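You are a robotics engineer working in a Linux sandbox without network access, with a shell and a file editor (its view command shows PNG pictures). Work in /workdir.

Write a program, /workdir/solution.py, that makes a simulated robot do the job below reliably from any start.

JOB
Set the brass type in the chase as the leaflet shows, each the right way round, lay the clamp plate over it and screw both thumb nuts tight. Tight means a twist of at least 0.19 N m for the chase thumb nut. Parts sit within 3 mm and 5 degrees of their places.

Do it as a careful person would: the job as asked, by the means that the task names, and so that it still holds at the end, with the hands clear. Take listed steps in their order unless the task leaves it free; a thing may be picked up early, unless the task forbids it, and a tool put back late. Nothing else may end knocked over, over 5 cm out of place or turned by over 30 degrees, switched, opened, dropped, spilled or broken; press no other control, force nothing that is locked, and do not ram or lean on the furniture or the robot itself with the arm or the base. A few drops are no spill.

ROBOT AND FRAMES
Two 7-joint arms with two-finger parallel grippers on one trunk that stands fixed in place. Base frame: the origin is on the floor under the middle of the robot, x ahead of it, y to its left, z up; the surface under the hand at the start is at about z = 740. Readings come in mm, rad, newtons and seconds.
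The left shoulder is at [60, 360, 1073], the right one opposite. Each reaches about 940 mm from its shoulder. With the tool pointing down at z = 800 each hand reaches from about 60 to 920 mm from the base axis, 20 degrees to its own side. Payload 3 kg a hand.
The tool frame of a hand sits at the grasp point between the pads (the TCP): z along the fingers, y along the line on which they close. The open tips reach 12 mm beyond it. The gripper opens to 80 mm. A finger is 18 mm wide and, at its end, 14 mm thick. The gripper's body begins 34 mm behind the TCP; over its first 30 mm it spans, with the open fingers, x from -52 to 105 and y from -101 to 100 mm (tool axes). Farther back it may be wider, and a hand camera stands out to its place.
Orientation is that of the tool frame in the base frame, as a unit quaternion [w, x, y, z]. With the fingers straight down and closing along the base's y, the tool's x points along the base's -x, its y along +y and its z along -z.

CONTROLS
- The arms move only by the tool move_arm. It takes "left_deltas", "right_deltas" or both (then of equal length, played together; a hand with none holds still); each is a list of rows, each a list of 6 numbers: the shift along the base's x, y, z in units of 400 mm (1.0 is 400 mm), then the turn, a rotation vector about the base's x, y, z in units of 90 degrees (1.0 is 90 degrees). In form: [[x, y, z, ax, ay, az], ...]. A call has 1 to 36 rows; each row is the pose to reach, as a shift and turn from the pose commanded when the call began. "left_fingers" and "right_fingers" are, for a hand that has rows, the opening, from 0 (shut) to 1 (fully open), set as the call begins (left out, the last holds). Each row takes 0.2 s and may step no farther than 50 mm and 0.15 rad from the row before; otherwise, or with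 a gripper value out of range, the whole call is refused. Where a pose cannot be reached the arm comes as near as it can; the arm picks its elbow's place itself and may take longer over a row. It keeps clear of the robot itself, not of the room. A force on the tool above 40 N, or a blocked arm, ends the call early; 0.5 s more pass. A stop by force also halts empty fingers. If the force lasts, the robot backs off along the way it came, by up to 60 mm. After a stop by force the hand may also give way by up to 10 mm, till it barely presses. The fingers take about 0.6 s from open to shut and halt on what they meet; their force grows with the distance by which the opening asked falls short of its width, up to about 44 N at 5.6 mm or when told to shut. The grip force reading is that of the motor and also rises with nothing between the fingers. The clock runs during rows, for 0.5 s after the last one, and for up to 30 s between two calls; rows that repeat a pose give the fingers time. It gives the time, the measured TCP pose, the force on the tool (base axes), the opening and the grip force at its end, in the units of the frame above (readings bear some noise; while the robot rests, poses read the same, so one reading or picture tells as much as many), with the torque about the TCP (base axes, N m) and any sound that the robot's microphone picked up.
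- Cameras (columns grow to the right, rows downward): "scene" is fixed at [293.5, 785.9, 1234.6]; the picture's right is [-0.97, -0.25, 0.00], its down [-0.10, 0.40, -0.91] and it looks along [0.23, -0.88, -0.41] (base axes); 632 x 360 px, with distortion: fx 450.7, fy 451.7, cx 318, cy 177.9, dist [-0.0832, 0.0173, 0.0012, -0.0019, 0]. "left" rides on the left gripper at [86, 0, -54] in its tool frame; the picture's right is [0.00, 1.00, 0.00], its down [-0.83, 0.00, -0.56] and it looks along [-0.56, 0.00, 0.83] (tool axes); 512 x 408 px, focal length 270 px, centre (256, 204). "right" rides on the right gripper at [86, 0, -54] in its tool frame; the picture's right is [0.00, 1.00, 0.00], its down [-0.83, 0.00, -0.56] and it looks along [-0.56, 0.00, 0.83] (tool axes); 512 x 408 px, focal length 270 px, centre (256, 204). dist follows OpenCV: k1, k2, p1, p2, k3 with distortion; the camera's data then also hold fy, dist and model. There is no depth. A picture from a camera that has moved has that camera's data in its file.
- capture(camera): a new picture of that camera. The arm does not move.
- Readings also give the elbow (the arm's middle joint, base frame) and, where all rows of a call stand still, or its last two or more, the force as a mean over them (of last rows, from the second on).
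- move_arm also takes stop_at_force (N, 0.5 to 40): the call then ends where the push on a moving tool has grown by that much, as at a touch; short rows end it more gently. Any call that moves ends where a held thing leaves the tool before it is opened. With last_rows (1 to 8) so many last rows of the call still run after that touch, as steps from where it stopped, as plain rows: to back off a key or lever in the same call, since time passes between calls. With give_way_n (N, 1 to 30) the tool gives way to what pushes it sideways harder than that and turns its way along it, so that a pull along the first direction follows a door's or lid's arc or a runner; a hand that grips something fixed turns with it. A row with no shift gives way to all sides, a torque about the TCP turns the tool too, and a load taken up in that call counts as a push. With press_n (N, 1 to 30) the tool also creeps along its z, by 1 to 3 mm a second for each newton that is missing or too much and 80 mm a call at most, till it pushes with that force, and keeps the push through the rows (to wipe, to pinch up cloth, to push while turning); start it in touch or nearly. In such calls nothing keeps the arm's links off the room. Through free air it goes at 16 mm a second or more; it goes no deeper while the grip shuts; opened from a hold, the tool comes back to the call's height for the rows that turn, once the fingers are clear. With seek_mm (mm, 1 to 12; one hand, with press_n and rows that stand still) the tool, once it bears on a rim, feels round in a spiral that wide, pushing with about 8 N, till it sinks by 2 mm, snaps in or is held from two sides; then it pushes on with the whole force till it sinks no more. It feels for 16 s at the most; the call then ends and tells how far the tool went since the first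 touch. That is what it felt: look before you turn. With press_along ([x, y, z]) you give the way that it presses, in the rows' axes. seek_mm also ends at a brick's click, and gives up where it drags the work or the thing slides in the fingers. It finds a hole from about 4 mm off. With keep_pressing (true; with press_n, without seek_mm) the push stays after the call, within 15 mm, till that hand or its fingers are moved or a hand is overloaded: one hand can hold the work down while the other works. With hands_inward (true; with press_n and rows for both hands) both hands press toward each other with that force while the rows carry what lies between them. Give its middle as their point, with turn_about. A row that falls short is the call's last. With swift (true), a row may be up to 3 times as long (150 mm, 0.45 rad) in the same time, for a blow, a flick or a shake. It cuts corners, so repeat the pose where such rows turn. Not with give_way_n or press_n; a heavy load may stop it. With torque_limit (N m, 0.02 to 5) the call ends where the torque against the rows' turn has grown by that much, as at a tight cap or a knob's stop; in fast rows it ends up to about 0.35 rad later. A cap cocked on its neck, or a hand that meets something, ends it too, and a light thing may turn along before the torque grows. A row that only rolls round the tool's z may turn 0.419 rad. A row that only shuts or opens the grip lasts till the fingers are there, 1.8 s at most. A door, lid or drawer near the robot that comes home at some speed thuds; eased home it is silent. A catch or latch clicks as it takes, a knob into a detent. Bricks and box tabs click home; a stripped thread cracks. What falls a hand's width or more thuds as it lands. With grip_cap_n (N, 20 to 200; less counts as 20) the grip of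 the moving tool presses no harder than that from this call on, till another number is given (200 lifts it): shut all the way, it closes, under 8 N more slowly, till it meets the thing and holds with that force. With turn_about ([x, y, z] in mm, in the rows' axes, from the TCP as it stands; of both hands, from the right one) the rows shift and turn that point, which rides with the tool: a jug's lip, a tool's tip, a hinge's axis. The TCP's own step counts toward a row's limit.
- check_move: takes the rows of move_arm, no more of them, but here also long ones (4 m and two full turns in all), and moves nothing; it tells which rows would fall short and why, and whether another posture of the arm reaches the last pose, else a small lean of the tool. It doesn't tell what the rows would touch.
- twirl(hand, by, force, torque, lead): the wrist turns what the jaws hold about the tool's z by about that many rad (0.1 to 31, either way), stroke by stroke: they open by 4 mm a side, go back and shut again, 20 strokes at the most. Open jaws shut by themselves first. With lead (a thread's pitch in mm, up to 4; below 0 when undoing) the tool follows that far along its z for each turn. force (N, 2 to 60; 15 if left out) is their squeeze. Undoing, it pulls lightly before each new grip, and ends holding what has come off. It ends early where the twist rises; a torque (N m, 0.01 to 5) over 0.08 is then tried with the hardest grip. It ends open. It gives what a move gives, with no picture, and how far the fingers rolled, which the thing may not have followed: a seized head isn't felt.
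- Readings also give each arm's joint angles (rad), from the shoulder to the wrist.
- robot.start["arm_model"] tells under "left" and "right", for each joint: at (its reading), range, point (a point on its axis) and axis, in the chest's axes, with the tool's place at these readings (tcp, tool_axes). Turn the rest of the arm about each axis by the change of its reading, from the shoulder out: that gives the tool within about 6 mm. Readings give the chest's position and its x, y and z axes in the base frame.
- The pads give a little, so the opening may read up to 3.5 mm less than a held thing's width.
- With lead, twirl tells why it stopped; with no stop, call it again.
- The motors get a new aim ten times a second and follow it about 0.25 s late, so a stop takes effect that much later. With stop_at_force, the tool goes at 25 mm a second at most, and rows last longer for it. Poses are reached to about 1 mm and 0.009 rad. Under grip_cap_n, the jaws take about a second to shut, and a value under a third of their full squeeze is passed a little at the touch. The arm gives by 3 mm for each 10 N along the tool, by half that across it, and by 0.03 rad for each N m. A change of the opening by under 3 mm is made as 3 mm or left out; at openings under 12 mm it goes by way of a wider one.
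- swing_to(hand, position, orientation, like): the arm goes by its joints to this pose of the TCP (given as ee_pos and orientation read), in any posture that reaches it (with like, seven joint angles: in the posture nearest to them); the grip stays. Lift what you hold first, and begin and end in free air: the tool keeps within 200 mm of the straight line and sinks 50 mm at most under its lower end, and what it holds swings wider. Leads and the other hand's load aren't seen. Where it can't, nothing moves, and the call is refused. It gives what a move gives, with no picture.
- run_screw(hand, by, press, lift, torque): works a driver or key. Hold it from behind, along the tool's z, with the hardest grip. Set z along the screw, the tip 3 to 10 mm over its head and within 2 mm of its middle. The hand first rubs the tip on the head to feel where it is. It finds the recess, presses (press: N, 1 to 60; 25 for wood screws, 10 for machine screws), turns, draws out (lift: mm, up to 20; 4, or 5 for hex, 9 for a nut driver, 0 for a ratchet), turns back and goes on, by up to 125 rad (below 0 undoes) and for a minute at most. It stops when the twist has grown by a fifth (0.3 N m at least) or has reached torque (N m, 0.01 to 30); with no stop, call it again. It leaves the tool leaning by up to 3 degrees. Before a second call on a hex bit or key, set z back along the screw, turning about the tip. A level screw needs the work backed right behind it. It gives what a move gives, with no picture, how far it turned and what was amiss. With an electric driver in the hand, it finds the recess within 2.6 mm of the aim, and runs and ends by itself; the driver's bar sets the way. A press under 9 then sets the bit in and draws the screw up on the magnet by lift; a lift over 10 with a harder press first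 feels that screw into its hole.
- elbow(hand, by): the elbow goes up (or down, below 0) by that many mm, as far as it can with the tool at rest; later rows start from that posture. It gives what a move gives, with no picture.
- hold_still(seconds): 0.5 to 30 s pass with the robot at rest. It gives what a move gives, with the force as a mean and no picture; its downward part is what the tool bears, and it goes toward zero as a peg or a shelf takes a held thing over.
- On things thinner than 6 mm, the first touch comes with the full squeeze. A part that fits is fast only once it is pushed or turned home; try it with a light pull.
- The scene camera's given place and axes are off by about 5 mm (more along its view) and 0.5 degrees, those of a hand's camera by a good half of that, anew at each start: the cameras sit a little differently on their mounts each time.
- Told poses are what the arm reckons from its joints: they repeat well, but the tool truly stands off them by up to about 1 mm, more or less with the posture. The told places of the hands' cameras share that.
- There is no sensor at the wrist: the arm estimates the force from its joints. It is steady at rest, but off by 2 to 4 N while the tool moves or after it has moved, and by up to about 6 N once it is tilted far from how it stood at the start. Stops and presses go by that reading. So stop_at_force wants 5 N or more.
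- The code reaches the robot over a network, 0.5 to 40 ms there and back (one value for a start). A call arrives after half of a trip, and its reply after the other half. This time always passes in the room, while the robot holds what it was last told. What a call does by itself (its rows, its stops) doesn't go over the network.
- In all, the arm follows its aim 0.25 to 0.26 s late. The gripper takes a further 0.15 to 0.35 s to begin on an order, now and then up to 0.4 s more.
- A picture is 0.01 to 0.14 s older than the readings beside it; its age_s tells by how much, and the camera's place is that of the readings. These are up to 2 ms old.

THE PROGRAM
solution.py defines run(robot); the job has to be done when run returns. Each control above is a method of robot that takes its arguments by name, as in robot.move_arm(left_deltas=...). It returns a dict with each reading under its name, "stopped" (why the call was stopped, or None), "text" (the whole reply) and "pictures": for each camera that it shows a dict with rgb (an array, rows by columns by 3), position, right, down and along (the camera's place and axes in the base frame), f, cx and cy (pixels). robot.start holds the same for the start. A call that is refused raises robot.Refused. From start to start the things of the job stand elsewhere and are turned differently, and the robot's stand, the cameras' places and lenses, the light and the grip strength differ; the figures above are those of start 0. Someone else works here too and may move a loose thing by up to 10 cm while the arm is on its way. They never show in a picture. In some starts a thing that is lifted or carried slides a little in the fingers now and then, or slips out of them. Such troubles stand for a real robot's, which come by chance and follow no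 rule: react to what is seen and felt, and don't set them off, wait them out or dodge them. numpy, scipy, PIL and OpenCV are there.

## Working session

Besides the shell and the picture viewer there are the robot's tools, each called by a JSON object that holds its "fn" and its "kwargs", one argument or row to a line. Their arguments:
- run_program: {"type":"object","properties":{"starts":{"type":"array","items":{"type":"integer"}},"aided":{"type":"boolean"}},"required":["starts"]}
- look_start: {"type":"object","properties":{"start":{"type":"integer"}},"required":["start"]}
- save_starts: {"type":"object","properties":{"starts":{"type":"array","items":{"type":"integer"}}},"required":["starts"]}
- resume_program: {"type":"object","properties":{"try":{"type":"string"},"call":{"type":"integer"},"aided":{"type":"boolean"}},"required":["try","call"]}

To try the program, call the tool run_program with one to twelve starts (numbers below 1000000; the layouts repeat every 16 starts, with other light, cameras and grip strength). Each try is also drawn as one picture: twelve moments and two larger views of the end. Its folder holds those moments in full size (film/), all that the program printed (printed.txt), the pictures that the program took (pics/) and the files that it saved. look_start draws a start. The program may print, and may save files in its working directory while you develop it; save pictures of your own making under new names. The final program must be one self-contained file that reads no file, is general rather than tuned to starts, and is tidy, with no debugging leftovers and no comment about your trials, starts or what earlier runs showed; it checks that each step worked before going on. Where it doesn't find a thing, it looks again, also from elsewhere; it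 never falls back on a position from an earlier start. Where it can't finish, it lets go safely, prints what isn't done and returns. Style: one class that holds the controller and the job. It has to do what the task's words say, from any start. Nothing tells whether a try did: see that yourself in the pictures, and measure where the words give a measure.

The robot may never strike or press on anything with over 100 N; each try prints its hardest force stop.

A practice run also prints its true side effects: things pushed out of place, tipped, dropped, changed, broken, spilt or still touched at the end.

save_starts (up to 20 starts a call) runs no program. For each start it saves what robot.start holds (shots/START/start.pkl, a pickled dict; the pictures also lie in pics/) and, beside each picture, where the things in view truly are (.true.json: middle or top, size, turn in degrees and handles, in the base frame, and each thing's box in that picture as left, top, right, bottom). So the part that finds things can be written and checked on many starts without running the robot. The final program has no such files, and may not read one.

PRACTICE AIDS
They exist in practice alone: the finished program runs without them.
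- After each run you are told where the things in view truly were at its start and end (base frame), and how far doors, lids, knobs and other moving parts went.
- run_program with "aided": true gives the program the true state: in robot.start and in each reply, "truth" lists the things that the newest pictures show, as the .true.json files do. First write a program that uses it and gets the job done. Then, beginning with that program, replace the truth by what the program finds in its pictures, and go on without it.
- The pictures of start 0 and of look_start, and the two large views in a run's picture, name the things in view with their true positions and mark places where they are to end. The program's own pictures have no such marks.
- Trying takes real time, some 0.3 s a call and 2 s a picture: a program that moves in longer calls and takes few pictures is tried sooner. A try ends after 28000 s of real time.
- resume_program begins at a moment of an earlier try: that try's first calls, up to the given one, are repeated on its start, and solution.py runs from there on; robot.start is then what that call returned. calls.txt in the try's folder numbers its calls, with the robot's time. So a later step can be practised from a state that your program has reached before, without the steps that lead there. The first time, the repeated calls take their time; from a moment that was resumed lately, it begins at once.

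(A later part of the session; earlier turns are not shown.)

```bash
cd /workdir && cat src/b_vision.py
```

```text
# ---------------------------------------------------------------------------------- geometry

def pose(xyz=(0, 0, 0), turn=(0, 0, 0)):
    T = np.eye(4)
    T[:3, :3] = Rotation.from_rotvec(turn).as_matrix()
    T[:3, 3] = xyz
    return T


def flat(x=0.0, y=0.0, z=0.0, yaw=0.0):
    return pose((x, y, z), (0, 0, yaw))


def upright(x=0.0, y=0.0, z=0.0, yaw=0.0, pitch=0.0):
    """A tool pose with the fingers down; a pitch above 0 swings them away from the camera."""
    return flat(x, y, z, yaw) @ pose(turn=(0, np.pi - pitch, 0))


def raised(T, by):
    return flat(z=by) @ T


def backed(T, by):
    """A tool pose moved upward as steeply as it can be without moving toward either finger."""
    up = (0, 0, 1) - T[:3, 1] * T[2, 1]
    return pose(by * up / norm(up)) @ T


def yaw_of(T):
    return np.arctan2(-T[0, 1], T[1, 1])


def tilt_of(T):
    return np.arccos(np.clip(T[2, 2], -1, 1))


def turn_of(T):
    return Rotation.from_matrix(T[:3, :3]).as_rotvec()


def wrap(angle):
    return (angle + np.pi) % (2 * np.pi) - np.pi


def apart(A, B):
    return norm(A[:2, 3] - B[:2, 3])


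def carry(T, points):
    return np.asarray(points, float) @ T[:3, :3].T + T[:3, 3]


def corners(box):
    return np.array(list(product(box[0:2], box[2:4], box[4:6])), float)


def grid(x0, x1, y0, y1, step, z=0.0):
    x, y = np.meshgrid(np.linspace(x0, x1, round((x1 - x0) / step) + 1),
                       np.linspace(y0, y1, round((y1 - y0) / step) + 1))
    return np.stack([x, y, np.full_like(x, z)], -1)


def fingers(opening):
    """The two fingers as boxes (x0, x1, y0, y1, z0, z1) in the tool frame."""
    w = opening / 2
    return [(-9, 9, w, w + 14, -9, 12), (-11, 11, w + 2, w + 28, -34, -9),
            (-9, 9, -w - 14, -w, -9, 12), (-11, 11, -w - 28, -w - 2, -34, -9)]


PALM = [(-25, 25, -102, 102, -60, -34), (-34, 34, -104, 104, -100, -60),  # the gripper's body
        (-53, -20, -35, 35, -100, -43), (20, 108, -22, 22, -100, -45),  # its back, and the camera
        (-70, 110, -105, 105, -220, -100)]  # the wrist
MOUNT = np.array([[0, -0.8268, -0.5625, 86.0], [1, 0, 0, 0], [0, -0.5625, 0.8268, -54.3],
                  [0, 0, 0, 1]])  # a hand camera (right, down, along) in the tool frame
SHEET = pose((0, 0, 19.3), (np.radians(62), 0, 0))  # the leaflet's page, from its long red stripe
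PAGE = (-310, 110, -18, 280, -2, 0)

BOXES = {kind: [(-w / 2, w / 2, -15, 15, 0, 5.5), (-w / 2, w / 2, -11, 11, 5.5, FACE)]
         for kind, w in WIDTH.items()}
BOXES["nut"] = [(-12, 12, -12, 12, 0, 11)]
BOXES["plate"] = [(-96, 96, -24, 24, 0, 6)]
BOXES["rest"] = [(-70, 70, -30, 30, 0, 8), (-70, -58, -30, 30, 0, 18), (58, 70, -30, 30, 0, 18)]
BOXES["chase"] = [(-110, 110, -45, 45, 0, FLOOR), (-60, 60, -21, 21, 0, WALL),
                  (-90, 90, -16, 16, 0, 15.5), (75, 81, -3, 3, 0, STUD_TIP),
                  (-81, -75, -3, 3, 0, STUD_TIP)]
TOPS = {kind: np.vstack([grid(*box[:4], 4, box[5]).reshape(-1, 3) for box in boxes])
        for kind, boxes in BOXES.items()}
TOPS["leaflet"] = carry(SHEET, grid(*PAGE[:4], 8).reshape(-1, 3))
SOLIDS = {kind: [corners(box) for box in BOXES[kind]] for kind in WIDTH}  # brass, in convex parts
SOLIDS["nut"] = [np.array([(r * np.cos(a), r * np.sin(a), z) for a in np.arange(16) * np.pi / 8
                           for z in heights]) for r, heights in ((13, (3, 11)), (7.5, (0, 3)))]


def middle_of(kind):
    return flat(z=15 if kind in WIDTH else 5)


def lowest(T, kind):
    return carry(T, np.vstack(SOLIDS.get(kind, [corners(BOXES[kind][0])])))[:, 2].min()


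def gap(tool, boxes, points):
    """The least distance from boxes that ride on the tool to any of the points."""
    local = carry(inv(tool), points[norm(points - tool[:3, 3], axis=1) < 300])
    return min(norm(np.maximum(np.maximum(box[0::2] - local, local - box[1::2]), 0), axis=1)
               .min(initial=100.0) for box in boxes)


# ------------------------------------------------------------------------------- edge models
# An edge is a row: point (3), direction (3), way out of its face (3), change of colour that way
# (3), whether the wall below must be seen (1) or hidden (-1), and the radius of its rounding.

DARKER, LESS_RED, LESS_BRASS = (-0.33, -0.34, -0.33), (-1, 0.7, 0.3), (-0.3, -0.3, 1)
LESS_GREY, LESS_BRIGHT = (-0.5, 0, -0.5), (-0.8, -0.2, 0)


def rim(x0, x1, y0, y1, z, change, wall=0, hollow=False, radius=0.0):
    rows = []
    ends = np.array([(x0, y0, z), (x1, y0, z), (x1, y1, z), (x0, y1, z)], float)
    ends = ends[::-1] if hollow else ends
    for a, b in zip(ends, np.roll(ends, -1, 0)):
        length = norm(b - a)
        d = (b - a) / length
        for s in np.linspace(1.5, length - 1.5, int(np.clip(length, 6, 20 + length / 3))):
            rows.append([*(a + s * d), *d, d[1], -d[0], 0, *change, wall, radius])
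    return np.array(rows)


def ring(x, r, z, change, count, wall=0, hollow=False):
    a = np.arange(count) * 2 * np.pi / count
    s = -1 if hollow else 1
    return np.array([[x + r * u, r * v, z, -s * v, s * u, 0, s * u, s * v, 0, *change, wall, 0]
                     for u, v in zip(np.cos(a), np.sin(a))])


def moved(T, edges):
    turned = (edges[:, 3:9].reshape(-1, 3) @ T[:3, :3].T).reshape(-1, 6)
    return np.hstack([carry(T, edges[:, :3]), turned, edges[:, 9:]])


def outline(box):
    """The edges at which a brass box's side faces stand out against what lies behind."""
    sides = []
    for k in range(4):
        T = flat(yaw=k * np.pi / 2) @ pose(turn=(np.pi / 2, 0, 0))
        local = carry(inv(T), corners(box))
        (x0, y0, _), (x1, y1, z) = local.min(0), local.max(0)
        sides.append(moved(T, rim(x0, x1, y0, y1, z, LESS_BRASS, wall=-1)))
    return np.vstack(sides)


def wheel(r, bottom, top):
    """The edges of a round brass thing."""
    lower = ring(0, r, bottom, LESS_BRASS, 60)
    lower[:, 6:9] = 0, 0, -1
    return np.vstack([lower, ring(0, r, top, LESS_BRIGHT, 60, wall=1),
                      ring(0, r, top, LESS_BRASS, 60, wall=-1)])


EDGES = {kind: outline(BOXES[kind][0]) for kind in WIDTH}
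EDGES["nut"] = np.vstack([wheel(12.85, 2.45, 10.3), ring(0, 3.13, 11, LESS_BRIGHT, 30, hollow=True)])
EDGES["plate"] = np.vstack([rim(-96, 96, -24, 24, 6, LESS_GREY),
                            rim(-54.8, 54.8, -11.8, 11.8, 6, LESS_GREY, hollow=True)]
                           + [ring(x, 3.7, 6, LESS_GREY, 20, hollow=True) for x in (-STUD, STUD)])
EDGES["base"] = np.vstack([rim(-100.1, 100.1, -42.1, -33.9, 10.2, LESS_RED),
                           rim(-108.6, 108.6, -43.6, 43.6, 8.6, LESS_RED, wall=-1, radius=1.4)])
EDGES["chase"] = np.vstack([EDGES["base"], rim(-60, 60, -21, 21, WALL, DARKER, wall=1),
                            rim(-POCKET, POCKET, -15.6, 15.6, WALL, DARKER, wall=1, hollow=True),
                            rim(66.1, 89.9, -15.9, 15.9, 15.5, DARKER, wall=1),
                            rim(-89.9, -66.1, -15.9, 15.9, 15.5, DARKER, wall=1)])
EDGES["leaflet"] = moved(SHEET, np.vstack([rim(*PAGE[:4], 0, LESS_BRIGHT),
                                           rim(-77.5, 77.5, -3.1, 3.1, 0, LESS_RED)]))
REACHES = {**dict.fromkeys(WIDTH, (2, 1.5)), "nut": (5, 3, 2), "plate": (6, 3, 2, 1.5)}  # pixels


def draw_face(outlines):
    """A face as a picture of 12 pixels a mm."""
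    image = np.zeros((289, 337), np.uint8)
    parts = [np.array([point.split(",") for point in part.split()], float) * 1.2 + (168, 144)
             for part in outlines.split(";")]
    cv2.fillPoly(image, [(part * 16).round().astype(np.int32) for part in parts], 255, shift=4)
    return image.astype(np.float32) / 255


FACES = {kind: draw_face(outlines) for kind, outlines in GLYPHS.items()}


# ------------------------------------------------------------------------------------ vision

def make_view(picture, opening, fix):
    """A hand camera's picture with its pose, even colours and masks of what is hidden in it."""
    told = np.eye(4)
    told[:3, :3] = Rotation.from_matrix(
        np.array([picture["right"], picture["down"], picture["along"]]).T).as_matrix()
    told[:3, 3] = picture["position"]
    rgb = picture["rgb"].astype(np.float32)
    colours = rgb[::4, ::4].reshape(-1, 3)
    r, g, b = colours.T
    teal = (g > 1.18 * r) & (b > 1.08 * r) & (g > 30)
    if teal.sum() > 300:
        rgb *= np.float32([80, 115, 110]) / np.median(colours[teal], 0)
    view = SimpleNamespace(told=told, eye=told @ fix, rgb=rgb, f=picture["f"],
                           centre=np.array([picture["cx"], picture["cy"]]) - 0.5,
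                           free=np.zeros(rgb.shape[:2], np.uint8))
    view.free[4:-4, 4:-4] = 1
    view = without(view, told @ inv(MOUNT), fingers(opening))
    view.past_fingers = view.free
    return view


def pixels(view, points):
    """Where points, given in the camera's frame, lie in the picture."""
    return points[..., :2] / np.maximum(points[..., 2:], 1.0) * view.f + view.centre


def sample(image, at, how=cv2.INTER_LINEAR):
    at = np.atleast_3d(at[None] if at.ndim == 2 else at).astype(np.float32)
    return cv2.remap(image, at[..., 0], at[..., 1], how)


def inside(mask, at):
    return sample(mask, at, cv2.INTER_NEAREST).reshape(at.shape[:-1]) > 0


def in_sight(view, T):
    point = (inv(view.eye) @ T)[None, :3, 3]
    return point[0, 2] > 20 and inside(view.free, pixels(view, point))[0]


def flatten(view, image, T, points):
    """The picture as it falls on points of the frame T."""
    return sample(image, pixels(view, carry(inv(view.eye) @ T, points)))


def without(view, T, boxes, margin=1.0):
    """The view with these boxes of the frame T masked out."""
    view = SimpleNamespace(**{**vars(view), "free": view.free.copy()})
    for box in boxes:
        grown = corners(np.add(box, (-margin, margin) * 3))
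        lines = np.linspace(grown[:, None], grown[None], 12).reshape(-1, 3)
        points = carry(inv(view.eye) @ T, lines)
        if (points[:, 2] > 15).any():
            at = pixels(view, points[points[:, 2] > 15]).round().astype(np.int32)
            cv2.fillConvexPoly(view.free, cv2.convexHull(at), 0)
    return view


def find_edges(view, M, edges, reach):
    """Seek the edges of a thing at M (camera frame) within reach pixels of where they are due.

    Gives a function that tells, for another M, by how many pixels each edge is missed, and the
    number of edges that should be seen.
    """
    P = carry(M, edges[:, :3])
    along, out = edges[:, 3:6] @ M[:3, :3].T, edges[:, 6:9] @ M[:3, :3].T
    across = np.cross(along, P)
    across /= norm(across, axis=1, keepdims=True)
    across *= np.where((across * out).sum(1, keepdims=True) < 0, -1, 1)
    P += across * edges[:, 13:]
    back = -P / norm(P, axis=1, keepdims=True)
    wall, facing = edges[:, 12], (back * out).sum(1)
    due = ((P[:, 2] > 20) & ((back * np.cross(out, along)).sum(1) > 0.15)
           & np.where(wall > 0, facing > 0.25, (wall == 0) | (facing < -0.08))
           & inside(view.free, pixels(view, P)))
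    if not due.any():
        return lambda M: np.zeros(0), 0
    P, normal = P[due], across[due, :2] / norm(across[due, :2], axis=1, keepdims=True)
    at, steps = pixels(view, P), np.arange(-reach - 1, reach + 1.01, 0.25)
    line = at[:, None] + normal[:, None] * steps[:, None]
    aside = normal[:, None, ::-1] * (0.8, -0.8)
    colours = sum(sample(view.rgb, line + k * aside, cv2.INTER_CUBIC) for k in (-1, 0, 1)) / 3
    profile = (colours * edges[due, None, 9:12]).sum(2)
    slope = profile[:, 6:] - profile[:, :-6]
    k = slope[:, 1:-1].argmax(1) + 1
    a, b, c = (slope[np.arange(len(k)), k + i] for i in (-1, 0, 1))
    offset = steps[k + 3] + 0.125 * (a - c) / np.minimum(a - 2 * b + c, -1e-6)
    found = (b > 4) & (b >= a) & (b >= c)
    own, at, normal = carry(inv(M), P[found]), (at + normal * offset[:, None])[found], normal[found]
    return lambda M: ((pixels(view, carry(M, own)) - at) * normal).sum(1), int(due.sum())


def stencil(kind, points, blur):
    return sample(cv2.GaussianBlur(FACES[kind], (0, 0), blur * 12), points[..., :2] * 12 + (168, 144))


def compare_face(view, M, kind):
    """A function that tells, for poses near M (camera frame), how the picture differs from a face."""
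    points = grid(-14, 14, -12, 12, 0.4, FACE)
    at = pixels(view, carry(M, [(0, 0, FACE), (1, 0, FACE), (0, 1, FACE)]))
    spread = grid(-3.2, 3.2, -3.2, 3.2, 0.4)[..., :2] @ (at[1:] - at[0])
    lens = np.exp(-(spread ** 2).sum(-1) / (2 * 0.9 ** 2)).astype(np.float32)
    sharp = stencil(kind, points, 0.15)
    due = ((cv2.GaussianBlur(sharp, (0, 0), 3) > 0.1) & (abs(points[..., 1]) < 10.6)
           & (abs(points[..., 0]) < WIDTH[kind] / 2 - 0.4))
    seen = due & inside(view.past_fingers, pixels(view, carry(M, points)))
    if seen.sum() < 0.6 * due.sum():
        return lambda M: np.full(1, 2.0)
    points, wanted = points[seen], cv2.filter2D(sharp, -1, lens)[seen]
    red = np.ascontiguousarray(view.rgb[..., 0])

    def even(values):
        return (values - values.mean()) / (values.std() + 1e-3)

    return lambda M: even(sample(red, pixels(view, carry(M, points)), cv2.INTER_CUBIC)[0]) - even(wanted)


def solve(misfit, x, sigma, rounds=3):
    """Least squares that shrugs off misfits well over 1; sigma is the spread expected of x."""
    steps = np.diag(np.where(sigma > 0.24, 0.1, 0.002))
    for _ in range(rounds):
        r = misfit(x)
        J = np.stack([(misfit(x + d) - misfit(x - d)) / (2 * d.sum()) for d in steps], 1) * sigma
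        w = 1 / (1 + r ** 2)
        x = x - sigma * np.linalg.solve(J.T @ (J * w[:, None]) + np.eye(len(x)),
                                        J.T @ (w * r) + x / sigma)
    return x


def fit(view, kind, T, sigma, reaches=(2, 1.5)):
    """Refine the pose T of a thing by its edges and its face; sigma: 3 shifts and 3 turns.

    Gives the pose and a score up to 1: how like the face it is, or the share of its edges seen.
    """
    sigma = np.array(sigma, float)
    loose = np.flatnonzero(sigma)
    before, after = inv(view.eye) @ T @ middle_of(kind), inv(middle_of(kind))

    def place(x):
        change = np.zeros(6)
        change[loose] = x
        return before @ pose(change[:3], change[3:]) @ after

    x = np.zeros(len(loose))
    if kind in WIDTH:
        face = compare_face(view, place(x), kind)
        x = solve(lambda x: face(place(x)) / 1.2, x, sigma[loose], rounds=5)
    for reach in reaches:
        edges, due = find_edges(view, place(x), EDGES[kind], reach)
        face = compare_face(view, place(x), kind) if kind in WIDTH else lambda M: np.zeros(0)

        def misfit(x):
            M = place(x)
            return np.concatenate([edges(M) / (reach / 3), face(M) / 1.2])

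        x = solve(misfit, x, sigma[loose])
    M = place(x)
    if kind in WIDTH:
        return view.eye @ M, 1 - np.mean(face(M) ** 2) / 2
    return view.eye @ M, (abs(edges(M)) < (1.4 if kind == "nut" else 0.8)).sum() / max(due, 30)


def calibrate(views, chase):
    """From views of the chase all round: how the camera sits on its mount, the chase, a score."""
    def place(x):
        C, fix = chase @ flat(*x[6:10]), pose(x[:3], x[3:6])
        return [inv(view.told @ fix @ pose(e[:3], e[3:])) @ C
                for view, e in zip(views, x[10:].reshape(-1, 6))]

    sigma = np.array([2.5] * 3 + [0.006] * 3 + [5, 5, 5, 0.05]
                     + ([0.25] * 3 + [0.0007] * 3) * len(views))
    x = np.zeros(len(sigma))
    for reach in (14, 8, 4, 3, 2, 1.5):
        model = EDGES["base" if reach > 3 else "chase"]
        found = [find_edges(view, M, model, reach) for view, M in zip(views, place(x))]

        def misses(x):
            return np.concatenate([edges(M) for (edges, _), M in zip(found, place(x))])

        x = solve(lambda x: misses(x) / (reach / 3), x, sigma)
    score = (abs(misses(x)) < 0.8).sum() / max(sum(due for _, due in found), 100)
    return pose(x[:3], x[3:6]), chase @ flat(*x[6:10]), score


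def make_template(kind):
    """What a thing's top looks like, as a picture, its mm per pixel and its height."""
    if kind in WIDTH:
        half = (WIDTH[kind] / 2 - 0.5) // 0.75 * 0.75
        return stencil(kind, grid(-half, half, -10.5, 10.5, 0.75), 0.7), 0.75, FACE
    if kind == "nut":
        r = norm(grid(-15, 15, -15, 15, 0.75), axis=2)
        return cv2.GaussianBlur(np.float32((r < 13) & (r > 3.1)), (0, 0), 1.2), 0.75, 11
    x, y, _ = np.moveaxis(abs(grid(-105, 105, -33, 33, 3)), 2, 0)
    frame = (x < 96) & (y < 24) & ((x > 55) | (y > 12))
    return cv2.GaussianBlur(np.float32(frame), (0, 0), 0.8), 3, 6


TEMPLATES = {kind: make_template(kind) for kind in (*WIDTH, "nut", "plate")}


def match(view, kind, poses, reach):
    """The best place for a thing's top within reach mm of these poses, and its likeness."""
    template, step, top = TEMPLATES[kind]
    n = round(reach / step)
    y, x = (np.array(template.shape) // 2 + n) * step
    points = grid(-x, x, -y, y, step, top)
    image = view.rgb[..., ::2].min(2) if kind == "plate" else view.rgb[..., 0]
    image = (image - 70) * view.past_fingers
    grain = np.float32(np.indices(points.shape[:2]).sum(0) % 2 * 6)  # so that no patch is blank
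    best = poses[0], -1.0
    for T in poses:
        scores = cv2.matchTemplate(flatten(view, image, T, points) + grain, template,
                                   cv2.TM_CCOEFF_NORMED)
        _, score, _, (i, j) = cv2.minMaxLoc(scores)
        if score > best[1]:
            best = T @ flat((i - n) * step, (j - n) * step), score
    return best


def all_round(T, step, span=360):
    return [T @ flat(yaw=yaw) for yaw in np.radians(np.arange(0, span, step))]


WORKSPACE = grid(200, 1100, -650, 650, 2)


def red_stripes(view, z, length):
    """Both poses, on the plane z, of each red stripe that has about this length there."""
    r, g, b = np.moveaxis(view.rgb, 2, 0)
    red = np.float32((r > 1.9 * g) & (r > 1.9 * b) & (r > 50)) * view.free
    mask = np.uint8(flatten(view, red, flat(z=z), WORKSPACE) > 0.4)
    for contour in cv2.findContours(mask, cv2.RETR_EXTERNAL, cv2.CHAIN_APPROX_SIMPLE)[0]:
        middle, size, angle = cv2.minAreaRect(contour)
        if abs(2 * max(size) / length - 1) < 0.09 and 2 * min(size) < 25:
            x, y = WORKSPACE[0, 0, :2] + 2 * np.array(middle)
            yield from all_round(flat(x, y, z, np.radians(angle + 90 * (size[1] > size[0]))), 180)


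def brass(view):
    """How surely each pixel shows brass, from 0 to 1."""
    r, g, b = np.moveaxis(view.rgb, 2, 0)
    yellow = (g - b - np.maximum(0.7 * (r - g), 1.2 * (g - r))) / (g + 20)
    return np.clip((yellow - 0.13) / 0.1, 0, 1) * view.free


def brass_spots(view, z):
    """The places on the plane z where something small and brassy is seen."""
    near = cv2.GaussianBlur(flatten(view, brass(view), flat(z=z), WORKSPACE), (0, 0), 3)
    peaks = ((near >= cv2.dilate(near, np.ones((9, 9), np.uint8))) & (near > 0.3)
             & (near > 1.5 * cv2.GaussianBlur(near, (0, 0), 9)))
    return WORKSPACE[peaks][:, :2]


def name_brass(view, T):
    """Which piece of type or nut stands near T: its kind, pose and score."""
    nut, likeness = match(view, "nut", [T], 10)
    if likeness > 0.7:
        nut, score = fit(view, "nut", nut, (2, 2, 0, 0, 0, 0), (3, 2))
        if score > 0.75:
            return "nut", nut, (likeness + score) / 2
    turns = all_round(T, 10)
    rough = sorted(((kind, *match(view, kind, turns, 9)) for kind in WIDTH), key=lambda m: -m[2])
    fitted = [(kind, *fit(view, kind, guess, (2, 2, 0, 0, 0, 0.15), (1.5,)))
              for kind, guess, _ in rough[:3]]
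    return max(fitted, key=lambda f: f[2])


def find_plate(view, table):
    """The likeliest pose of the plate, which may lie on its rest or anyhow, and its score."""
    eye, along = view.eye[:3, 3], view.eye[:3, 2]
    below = eye + along * (table + 18 - eye[2]) / along[2]
    T, _ = match(view, "plate", all_round(flat(*below), 5, 180), 270)
    reaches = (8, 6, 4, 2, 1.5)
    best = fit(view, "plate", T, (5, 5, 6, 0, 0, 0.06), reaches)
    for rise, roll in product((0, -15, 15), (0, -0.3, 0.3)):
        if best[1] < 0.85:
            guess = flat(*(T[:3, 3] - eye) * rise / (T[2, 3] - eye[2])) @ T @ pose(turn=(roll, 0, 0))
            other = fit(view, "plate", guess, (5, 5, 8, 0.2, 0.1, 0.06), reaches)
            best = other if other[1] > best[1] + 0.03 else best
    return best


def shadow(view, solids, at):
    """How far the pixels at are covered by convex solids, given in the camera's frame."""
    depth = -np.inf
    for solid in solids:
        points = pixels(view, solid)
        hull = points[cv2.convexHull(np.float32(points), returnPoints=False).ravel()]
        inward = (np.roll(hull, -1, 0) - hull)[:, ::-1] * (-1, 1)
        inward /= norm(inward, axis=1, keepdims=True)
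        depth = np.maximum(depth, (at @ inward.T - (hull * inward).sum(1)).min(1))
    return np.clip(0.5 + depth / 5, 0, 1)


def smoothness(views, T):
    """How even the top of a nut at T looks; on its other side, the collar draws a dark line."""
    points, found = grid(-12, 12, -12, 12, 0.5, 11), []
    collar = abs(norm(points[..., :2], axis=2) - 7.5) < 2
    for view in views:
        eye = carry(inv(T), view.eye[:3, 3])
        if eye[2] > 0.5 * norm(eye):
            top = flatten(view, view.rgb, T, points)[..., 0] + 1
            lines = top / cv2.morphologyEx(top, cv2.MORPH_CLOSE, np.ones((7, 7)))
            found.append(np.percentile(lines[collar], 3))
    return np.median(found or [0.86])


def fit_fallen(views, kind, near):
    """The pose of a brass thing that lies any way up near a point, by its outline in the views.

    Gives the pose and a score up to 1: how well the outlines agree.
    """
    masks = [brass(view) for view in views]
    spots = np.vstack([grid(-24, 24, -24, 24, 3, z).reshape(-1, 3) for z in range(-9, 30, 3)]) + near
    votes = sum(sample(cv2.GaussianBlur(mask, (0, 0), 12), pixels(view, carry(inv(view.eye), spots)))
                for view, mask in zip(views, masks))
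    centre, middle = spots[votes.argmax()], flat(z=0.7 * middle_of(kind)[2, 3] + 2 * (kind == "nut"))
    patches = []
    for view, mask in zip(views, masks):
        at = pixels(view, carry(inv(view.eye), centre)) + grid(-45, 45, -45, 45, 2.5)[..., :2]
        at = at[inside(view.free, at)]
        if len(at):
            patches.append((view, inv(view.eye), at, sample(cv2.GaussianBlur(mask, (0, 0), 1.5), at)[0]))
    solids = [carry(inv(middle), solid) for solid in SOLIDS[kind]]

    def misfit(T):
        return np.concatenate([shadow(view, [carry(back @ T, solid) for solid in solids], at) - seen
                               for view, back, at, seen in patches])

    def refine(T):
        x = solve(lambda x: misfit(T @ pose(x[:3], x[3:])), np.zeros(6),
                  np.array([3, 3, 3, 0.2, 0.2, 0.2]), rounds=7)
        return T @ pose(x[:3], x[3:])

    def best(poses, count):
        return sorted(poses, key=lambda T: norm(misfit(T)))[:count]

    seeds = best([pose(centre, turn) for turn in Rotation.random(200, random_state=0).as_rotvec()], 3)
    T, = best(map(refine, seeds), 1)
    sides = [T @ pose(turn=turn) for turn in Rotation.create_group("O").as_rotvec()]
    T, = best(map(refine, best(sides, 24)[::2]), 1)
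    area = sum(seen.sum() for *_, seen in patches)
    score, T = 1 - norm(misfit(T)) ** 2 / max(area, 50), T @ inv(middle)
    if kind == "nut":
        T = max(T, T @ pose((0, 0, 14), (np.pi, 0, 0)), key=partial(smoothness, views))
    return T, score
```

```bash
cd /workdir && cat src/d_debug.py && cat dev/lib.py | head -80 && cat dev/job.py && ls runs | tail -20
```

```text
# ---- DEBUG SHIM
import functools, pickle, time
_LOG = open("log.txt", "w")
def six(T): return np.round(np.r_[T[:3, 3], np.degrees(turn_of(T))], 2).tolist()
def _fmt(a):
    if isinstance(a, np.ndarray) and a.shape == (4, 4): return str(six(a))
    if isinstance(a, np.ndarray): return str(np.round(a, 2).tolist()) if a.size < 10 else 'arr'
    if isinstance(a, SimpleNamespace): return f"view{a.n}" if hasattr(a, 'n') else '{' + ' '.join(f"{k}={_fmt(v)}" for k, v in vars(a).items() if k not in ('rgb','free','past_fingers')) + '}'
    if isinstance(a, (list, tuple)): return '(' + ' '.join(_fmt(b) for b in a[:4]) + ')'
    if isinstance(a, float): return f"{a:.2f}"
    return str(a)
def log(*a): print(*[_fmt(x) for x in a], file=_LOG, flush=True)
_fit = fit
_quiet = [0]
def fit(view, kind, T, sigma, reaches=(2, 1.5)):
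    r = _fit(view, kind, T, sigma, reaches)
    if not _quiet[0]: log('      fit', view, kind, r[1], 'd', inv(T) @ r[0], 'at', r[0])
    return r
_ff = fit_fallen
def fit_fallen(views, kind, near):
    t = time.time(); r = _ff(views, kind, near)
    log('      fit_fallen', [v.n for v in views], kind, r[1], r[0], 'z axis', r[0][:3, 2], 'up in thing', r[0][2, :3], 'low', lowest(r[0], kind), time.time() - t)
    return r
_fp = find_plate
def find_plate(view, table):
    r = _fp(view, table); log('      find_plate', view, r[1], r[0]); return r
def _wrap(name, quiet=False, before=True):
    f = getattr(Typesetter, name)
    @functools.wraps(f)
    def g(self, *a, **k):
        if before: log(f"[{self.state['time_s']:.0f} c{self.robot.n} {self.hand}]", name, *a, *k.items())
        _quiet[0] += quiet
        try: r = f(self, *a, **k)
        except Exception as e:
            log('   !!', name, repr(e), 'w', self.reading('gripper_width')); raise
        finally: _quiet[0] -= quiet
        if name in ('measure_hold',): log('      in_hand', inv(self.in_hand @ np.eye(4))[:3, 3], self.in_hand, 'w', self.reading('gripper_width'))
        if name in ('bring',): log('      ->', r, self.held_pose(), self.reading('contact_force'))
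        if name == 'take': log('      -> w', self.reading('gripper_width'))
        if name == 'screw_down': log('      ->', self.state.get('stopped'), self.tool, self.placed[a[0]])
        if name in ('inspect',): log('      ->', r, self.placed.get(a[0]))
        if name in ('holds_fast', 'stopover', 'berth', 'study') or (name == 'can_follow' and not r): log('      ->', name, r)
        if name == 'calibrate_hand': log('      ->', len(r), self.fix[self.hand], self.chase)
        if name == 'survey':
            for n, T in self.things.items(): log('      ', n, T, self.scores.get(n))
        return r
    setattr(Typesetter, name, g)
for _n in ('survey', 'scan', 'seek_chase', 'seek_leaflet'): _wrap(_n, True, _n == 'survey')
for _n in 'calibrate_hand set_type lay_plate fit_nut pick put_down let_go bring inspect holds_fast start_nut stopover look_at screw_down release forget park search find_chase study stand_up berth take review'.split(): _wrap(_n)
for _n in ('measure_hold', 'can_follow'): _wrap(_n, False, False)
_look = Typesetter.look
def _look2(self):
    v = _look(self); v.n = self.robot.shots; return v
Typesetter.look = _look2
_travel = Typesetter.travel
def _travel2(self, goal):
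    self.robot.travelling = True
    try: _travel(self, goal)
    finally: self.robot.travelling = False
Typesetter.travel = _travel2
def tumble(job, rng):
    job.survey()
    for kind in TEST['tumble']:
        try:
            name = job.fetch(kind, slot(kind) if kind in ROW else flat(STUD, 0, 28))
            spot = job.chase @ flat(rng.uniform(-90, 90), rng.uniform(-55, 10)) if rng.random() < TEST.get('on', 0.5) else next(job.free_spots(name, [job.tool]))
            yaw = job.wrist(job.hand, spot)[0] + rng.uniform(-1.5, 1.5)
            job.travel(upright(*spot[:2, 3], job.table + 75, yaw))
            job.move(upright(*spot[:2, 3], job.table + 70, yaw, rng.uniform(-1.1, -0.4)) @ pose(turn=(rng.uniform(-0.35, 0.35), 0, 0)))
            job.grip(45); job.grip(0); log('   TUMBLED', kind)
        except RuntimeError as e: print('tumble setup', e)
        for _ in range(5):
            try:
                job.let_go(); job.find(kind); print(kind, 'recovered'); break
            except RuntimeError as e: print(kind, e)
            except LookupError as e: print(kind, 'FAILED', e); break
        job.let_go()
class Spy:
    def __init__(s, r): s.r = r; s.start = r.start; s.Refused = r.Refused; s.n = 0; s.shots = 0; s.job = None; s.travelling = False; s.drops = {}; s.rng = np.random.default_rng(int(r.start['left_ee_pos'][0] * 10) + (TEST or {}).get('seed', 0))
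    def __getattr__(s, name):
        def f(**k):
            s.n += 1
            if name == 'move_arm' and s.job.held and s.travelling and TEST and 'drop' in TEST:
                h = s.job.hand; rows = k[h + '_deltas']; kind = kind_of(s.job.held)
                if kind in TEST['drop'] and s.drops.get(kind, 0) < TEST.get('each', 1) and len(rows) > 4 and s.rng.random() < TEST.get('p', 0.7):
                    s.drops[kind] = s.drops.get(kind, 0) + 1
                    cut = int(s.rng.integers(max(1, len(rows) - 9), len(rows) - 3)); log('   INJECTED DROP', kind, cut, len(rows))
                    s.r.move_arm(**{h + '_deltas': rows[:cut]})
                    more = [list(np.subtract(r_, rows[cut - 1])) for r_ in rows[cut:cut + 4]]
                    s.r.move_arm(**{h + '_deltas': more, h + '_fingers': min(1, (s.job.reading('gripper_width') + 14) / 80)})
                    k = {h + '_deltas': [[0.0] * 6], h + '_fingers': 0.0}
            try: r = getattr(s.r, name)(**k)
            except s.Refused as e:
                log('   REFUSED', name, str(e)[:300]); raise
            t = r.get('text', '')
            if name == 'capture':
                s.shots += 1; j = s.job; h = k['camera']
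                p = dict(r['pictures'][h]); p['rgb'] = cv2.imencode('.png', p['rgb'])[1]
                pickle.dump(dict(p, hand=h, truth=r.get('truth'), fix=j.fix[h], chase=j.chases.get(h), held=j.held, in_hand=j.in_hand, things=j.things, placed=j.placed, tool=j.tool,
                                 reply={a: b for a, b in j.state.items() if a not in ('pictures', 'truth', 'arm_model')}), open(f'v{s.shots:03d}.pkl', 'wb'))
            elif name == 'check_move':
                if 'every row' not in t: log('   check:', t[:400])
            else:
                extra = t.split('chest axes')[-1].split('\n', 1)[1:]
                if r.get('stopped') and 'stop_at_force' not in k or extra or 'reach' in t or 'sound' in t: log(f'   c{s.n}', name, str(r.get('stopped'))[:200], extra, [l[:200] for l in t.split('\n') if 'reach' in l or 'sound' in l])
                h = s.job.hand
                if 'torque_limit' in k or (s.job.placed and not s.job.held and r[h + '_grip_force'] > 20 and name == 'move_arm' and h + '_fingers' not in k):
                    log(f'   c{s.n} turn', r[h + '_ee_pos'], r[h + '_contact_force'], r[h + '_wrist_torque'][2], r[h + '_gripper_width'], r[h + '_grip_force'])
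            return r
        return f
def run(robot):
    spy = Spy(robot); spy.job = Typesetter(spy); t = time.time()
    if TEST and 'tumble' in TEST: return tumble(spy.job, spy.rng)
    spy.job.run(); log('done', time.time() - t)
import pickle,glob,sys,time
exec(open('/workdir/src/a_head.py').read()+open('/workdir/src/b_vision.py').read())
np.set_printoptions(precision=2,suppress=True,linewidth=200)
def pv(f,fix=np.eye(4)):
    p=pickle.load(open(f,'rb')); v=make_view(p,p['reply'][p['hand']+'_gripper_width'],fix); v.raw=p; v.hand=p['hand']; return v
def six(T): return np.r_[T[:3,3],np.degrees(turn_of(T))]
def overlay(v,items,scale=2):
    im=np.clip(v.rgb*np.where(v.free,1,.6)[...,None],0,255); im=(255*(im/255)**.7).astype(np.uint8)
    im=cv2.resize(im,None,fx=scale,fy=scale,interpolation=cv2.INTER_CUBIC)
    for k,T in items:
        for q in pixels(v,carry(inv(v.eye)@T,EDGES[k][:,:3])): cv2.circle(im,tuple(int(a) for a in np.round((q+.5)*scale-.5)),0 if scale<3 else 1,(255,0,255),-1)
    return im
def save(f,im): cv2.imwrite(f,im[...,::-1])
def pv2(f):
    p=pickle.load(open(f,'rb')); p['rgb']=cv2.imdecode(p['rgb'],cv2.IMREAD_COLOR)
    v=make_view(p,p['reply'][p['hand']+'_gripper_width'],p['fix']); v.raw=p; v.hand=p['hand']; return v
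def crop(v,T,items=(),half=60,scale=5,gamma=.7):
    c=pixels(v,(inv(v.eye)@T)[:3,3]); x0=int(np.clip(c[0]-half,0,512-2*half)); y0=int(np.clip(c[1]-half,0,408-2*half))
    im=np.clip(v.rgb[y0:y0+2*half,x0:x0+2*half],0,255); im=(255*(im/255)**gamma).astype(np.uint8)
    im=cv2.resize(im,None,fx=scale,fy=scale,interpolation=cv2.INTER_CUBIC)
    for k,M in items:
        P=EDGES[k][:,:3] if isinstance(k,str) else k
        for q in pixels(v,carry(inv(v.eye)@M,P)): cv2.circle(im,tuple(int(a) for a in np.round((q+.5-(x0,y0))*scale-.5)),1,(255,0,255),-1)
    return im
def sheet(ims,cols):
    ims=list(ims)
    while len(ims)%cols: ims.append(np.zeros_like(ims[0]))
    return np.vstack([np.hstack(ims[i:i+cols]) for i in range(0,len(ims),cols)])
exec(open('/workdir/dev/lib.py').read()); exec(open('/workdir/src/c_job.py').read())
def job_from(f):
    p=pickle.load(open(f,'rb'))
    j=Typesetter(SimpleNamespace(start=p['reply'])); j.hand=p['hand']; j.things=p['things']; j.placed=p['placed']; j.chases={h:p['chase'] for h in HANDS}; j.held=p['held']; j.in_hand=p['in_hand']
    return j
015_start1
016_start0
016_start1
016_start2
016_start3
016_start4
016_start5
017_start0
017_start5
018_start0
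019_start5
020_start1
020_start2
020_start6
021_start14
021_start2
021_start3
021_start5
021_start6
021_start7
```

```bash
cd /workdir && grep -v find_plate runs/021_start14/log.txt | cut -c1-220 | sed -n '/plate/,$p' | head -90
```

```text
       plate [811.43, 35.43, 759.24, -0.0, 0.0, 89.75] 1.00
       rest [811.43, 35.43, 741.01, 0.0, 0.0, 89.75] None
       S [650.23, 180.21, 740.89, 0.0, -0.0, -76.25] 0.96764594
       A [717.18, 209.47, 740.89, -0.0, 0.0, 137.43] 0.9520651
       tea [666.14, 229.69, 740.89, 0.0, 0.0, 121.16] 0.95326555
       T [666.51, 307.77, 740.89, 0.0, 0.0, -166.83] 0.959199
[67 c47 left] set_type sprig
[67 c48 left] pick sprig {cost=2.00 plain=True width=22 opening=35 tool=[-2.0, 0.0, 20.5, 0.0, 180.0, 0.0] spin=[0.0, 0.0, 0.0, 0.0, 0.0, 0.0]}
      fit view17 sprig 0.96265244 d [0.39, -0.26, -0.22, 0.0, -0.0, 0.19] at [607.28, 93.04, 740.67, 0.0, 0.0, -149.44]
      fit view18 sprig 0.95038545 d [-0.15, 0.02, 0.48, 0.0, 0.0, -0.2] at [607.42, 93.1, 741.15, 0.0, 0.0, -149.63]
[84 c53 left] take sprig [609.15, 94.11, 761.65, 173.72, 47.14, -0.0] 22
      -> w 21.60
      fit view19 sprig 0.8854102 d [-0.26, 0.0, 0.32, 0.2, -0.99, 0.3] at [607.73, 93.04, 756.78, -1.23, -0.77, -149.33]
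      fit view19 sprig 0.87754244 d [-0.0, -0.13, -0.36, -0.0, -0.0, 0.13] at [607.45, 93.02, 756.41, -0.0, -0.15, -149.5]
      in_hand [-2.25, 0.1, 20.38] [-2.2, -0.13, 20.38, -0.18, -179.86, -0.13] w 21.60
      fit view20 sprig 0.91729003 d [0.52, 0.09, -0.01, 0.12, -1.08, 0.13] at [689.62, -40.05, 782.24, -0.84, -1.28, -90.15]
      fit view20 sprig 0.9117635 d [-0.0, 0.0, 0.06, 0.0, -0.0, 0.12] at [689.53, -39.53, 782.3, -0.08, -0.34, -90.17]
      in_hand [-2.25, 0.11, 20.32] [-2.2, -0.12, 20.33, -0.37, -179.86, -0.13] w 21.60
      fit view20 chase 0.93 d [0.08, 0.1, -0.09, -0.0, 0.0, -0.03] at [690.4, 0.15, 740.8, 0.0, 0.0, -90.17]
[93 c60 left] bring [40.4, 0.0, 10.0, 0.0, 0.0, 0.0] 24.50 (step 5.00)
      -> False [40.98, 0.85, 23.8, 0.16, -0.26, -0.0] (0.00 0.60 -0.50)
      fit view21 sprig 0.92255664 d [0.42, 0.11, -0.03, 0.17, -0.98, 0.09] at [690.99, -41.34, 764.78, -0.72, -1.24, -90.08]
      fit view21 sprig 0.9172472 d [0.0, 0.0, 0.03, -0.0, -0.0, 0.13] at [690.89, -40.93, 764.81, -0.08, -0.34, -90.04]
      in_hand [-2.25, 0.11, 20.32] [-2.2, -0.12, 20.33, -0.57, -179.86, -0.13] w 21.60
      fit view21 chase 0.95 d [0.54, 0.07, 0.08, 0.0, -0.0, 0.01] at [690.47, -0.39, 740.88, 0.0, 0.0, -90.16]
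[95 c62 left] bring [40.4, 0.0, 10.0, 0.0, 0.0, 0.0] 20.50
      -> False [40.44, -0.07, 20.73, 0.16, -0.26, 0.12] (0.50 0.50 -1.70)
[96 c63 left] bring [40.4, 0.0, 10.0, 0.0, 0.0, 0.0] 18.00
      -> False [40.44, 0.13, 18.13, 0.16, -0.26, 0.12] (0.30 0.30 -1.30)
[98 c64 left] bring [40.4, 0.0, 10.0, 0.0, 0.0, 0.0] 8.00 (step 2.00)
      -> False [40.41, 0.1, 10.12, 0.08, -0.18, 0.12] (-1.50 1.80 3.20)
[100 c65 left] release
[103 c68 left] inspect sprig view22 [40.4, 0.0, 10.0, 0.0, 0.0, 0.0]
      fit view22 chase 0.90 d [-0.23, 0.18, 0.02, 0.0, -0.0, -0.03] at [690.65, -0.16, 740.9, -0.0, 0.0, -90.19]
      fit view22 sprig 0.9624894 d [0.37, 0.17, 0.0, -0.0, -0.0, -0.1] at [690.68, -40.93, 750.9, -0.0, 0.0, -90.29]
      -> True [40.77, 0.17, 10.0, -0.0, -0.0, -0.1]
[103 c68 left] set_type T
[103 c69 left] pick T {cost=2.00 plain=True width=22 opening=35 tool=[-2.0, 0.0, 20.5, 0.0, 180.0, 0.0] spin=[0.0, 0.0, 0.0, 0.0, 0.0, 0.0]}
      fit view23 T 0.9593247 d [0.23, 0.22, 0.16, 0.0, 0.0, 0.05] at [666.34, 307.51, 741.05, 0.0, -0.0, -166.78]
      fit view24 T 0.9422108 d [0.11, 0.39, -0.32, 0.0, 0.0, 0.34] at [666.15, 307.83, 740.73, 0.0, -0.0, -166.44]
[110 c74 left] take T [668.09, 308.3, 761.23, 178.74, 21.25, 0.0] 22
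      -> w 21.60
      fit view25 T 0.90015084 d [-0.51, -0.13, 0.5, 0.06, -0.88, -0.01] at [666.9, 307.29, 756.56, -1.27, -0.24, -166.44]
      fit view25 T 0.88640094 d [-0.0, -0.11, -0.48, -0.0, 0.0, -0.13] at [666.41, 307.16, 756.08, 0.0, -0.0, -166.57]
      in_hand [-2.03, 0.02, 20.31] [-2.02, -0.11, 20.31, 0.56, -179.97, -0.36] w 21.60
      fit view26 T 0.93190455 d [-0.39, -0.04, 0.37, -0.03, -0.71, -0.15] at [689.97, -14.31, 782.48, -0.36, -0.58, -90.18]
      fit view26 T 0.92059624 d [0.0, -0.0, -0.36, -0.0, -0.0, -0.07] at [690.0, -14.7, 782.11, 0.22, -0.05, -90.1]
      in_hand [-2.03, 0.02, 20.31] [-2.02, -0.11, 20.31, 0.66, -179.97, -0.36] w 21.60
      fit view26 chase 0.93 d [0.35, -0.14, -0.18, -0.0, 0.0, 0.0] at [690.51, -0.51, 740.72, -0.0, 0.0, -90.18]
[121 c82 left] bring [15.45, 0.0, 10.0, 0.0, 0.0, 0.0] 24.50 (step 5.00)
      -> False [15.69, 0.34, 24.59, 0.18, 0.11, 0.09] (1.20 -0.50 -0.80)
      fit view27 T 0.95440185 d [-0.75, 0.02, 0.5, 0.05, -0.48, -0.31] at [690.95, -15.66, 766.22, -0.11, -0.47, -90.4]
      fit view27 T 0.94374484 d [-0.0, 0.01, -0.5, 0.0, -0.0, -0.05] at [690.94, -16.41, 765.72, 0.22, -0.05, -90.15]
      in_hand [-2.03, 0.01, 20.31] [-2.02, -0.11, 20.31, 0.75, -179.97, -0.36] w 21.60
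      fit view27 chase 0.96 d [0.58, 0.03, 0.31, 0.0, -0.0, 0.0] at [690.54, -1.09, 741.03, -0.0, 0.0, -90.18]
[123 c84 left] bring [17.95, 0.0, 10.0, 0.0, 0.0, 0.0] 20.50
      -> False [17.82, -0.14, 20.59, 0.18, 0.11, 0.03] (0.60 0.50 -1.70)
[124 c85 left] bring [17.95, 0.0, 10.0, 0.0, 0.0, 0.0] 18.00
      -> False [17.72, -0.24, 18.19, 0.18, 0.11, 0.03] (0.20 1.00 -1.80)
[126 c86 left] bring [17.95, 0.0, 10.0, 0.0, 0.0, 0.0] 8.00 (step 2.00)
      -> False [17.85, 0.32, 10.09, 0.1, 0.03, -0.13] (-1.20 1.00 3.30)
[128 c87 left] release
[131 c90 left] inspect T view28 [17.95, 0.0, 10.0, 0.0, 0.0, 0.0]
      fit view28 chase 0.92 d [-1.12, -0.24, -0.21, -0.0, 0.0, -0.03] at [690.3, 0.04, 740.81, 0.0, 0.0, -90.21]
      fit view28 T 0.9733309 d [0.09, 0.1, -0.0, -0.0, 0.0, 0.18] at [690.33, -18.76, 750.81, 0.0, 0.0, -90.03]
      -> True [18.79, 0.1, 10.0, -0.0, 0.0, 0.18]
[131 c90 left] set_type E
[131 c90 left] park
   c92 elbow None () (left hand out of reach, approached as far as the arm can: row 1)
[136 c93 right] pick E {cost=2.00 plain=True width=22 opening=35 tool=[-2.0, -0.0, 20.5, -180.0, 0.0, 0.0] spin=[0.0, 0.0, 0.0, 0.0, 0.0, 0.0]}
      fit view29 E 0.9269243 d [0.15, 0.19, -0.05, -0.0, 0.0, 0.27] at [552.4, -333.39, 740.97, 0.0, 0.0, -155.34]
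      fit view30 E 0.93397605 d [0.64, -0.13, 0.38, -0.0, 0.0, -0.02] at [552.45, -333.23, 741.35, 0.0, 0.0, -155.36]
[142 c98 right] take E [554.26, -332.4, 761.85, -38.4, 175.86, 0.0] 22
      -> w 21.60
      fit view31 E 0.86601377 d [-0.06, 0.13, 0.05, -0.02, -0.25, -0.07] at [552.21, -333.64, 756.86, -0.34, -0.05, -155.43]
      fit view31 E 0.86612064 d [0.0, 0.14, 0.1, -0.0, -0.0, -0.08] at [552.15, -333.68, 756.96, 0.0, 0.0, -155.44]
      in_hand [-2.05, -0.02, 20.17] [2.04, -0.14, 20.17, -179.64, -0.23, -0.06] w 21.60
      fit view32 E 0.013988912 d [0.69, 0.09, -0.27, 0.09, -3.93, 0.13] at [690.32, -1.33, 782.35, -3.22, -3.15, -89.97]
      fit view32 E 0.9075052 d [-0.49, -0.02, -0.32, -0.08, -0.74, -0.1] at [690.2, -4.64, 782.3, -0.84, -0.52, -90.24]
      in_hand [-5.79, -0.03, 20.57] [6.04, -0.11, 20.49, -179.71, -0.39, 1.1] w 21.30
      fit view32 chase 1.00 d [-0.32, -0.17, -0.32, -0.0, 0.0, 0.19] at [690.37, -2.11, 740.7, 0.0, 0.0, -90.16]
[152 c105 right] bring [-2.5, 0.0, 10.0, 0.0, 0.0, 0.0] 24.50 (step 5.00)
      -> False [-2.17, -0.45, 24.05, -0.45, -0.3, 0.08] (-1.50 1.10 -1.20)
      fit view33 E 0.92085516 d [-0.35, -0.05, -0.2, -0.12, -0.01, -0.13] at [690.09, 0.57, 764.88, -0.69, 0.2, -90.21]
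      fit view33 E 0.9192488 d [0.0, -0.02, 0.2, -0.0, -0.0, -0.19] at [690.13, 0.22, 765.08, -0.59, 0.12, -90.27]
      in_hand [-5.79, -0.03, 20.56] [6.04, -0.09, 20.49, -179.71, -0.68, 1.1] w 21.30
      fit view33 chase 0.99 d [0.77, 0.0, 0.32, -0.0, -0.0, -0.16] at [690.37, -2.89, 741.01, 0.0, 0.0, -90.32]
[154 c107 right] bring [0.0, 0.0, 10.0, 0.0, 0.0, 0.0] 20.50
      -> False [-0.71, -0.15, 20.47, -0.45, -0.3, 0.06] (-0.10 0.20 -2.20)
[156 c108 right] bring [0.0, 0.0, 10.0, 0.0, 0.0, 0.0] 18.00
```

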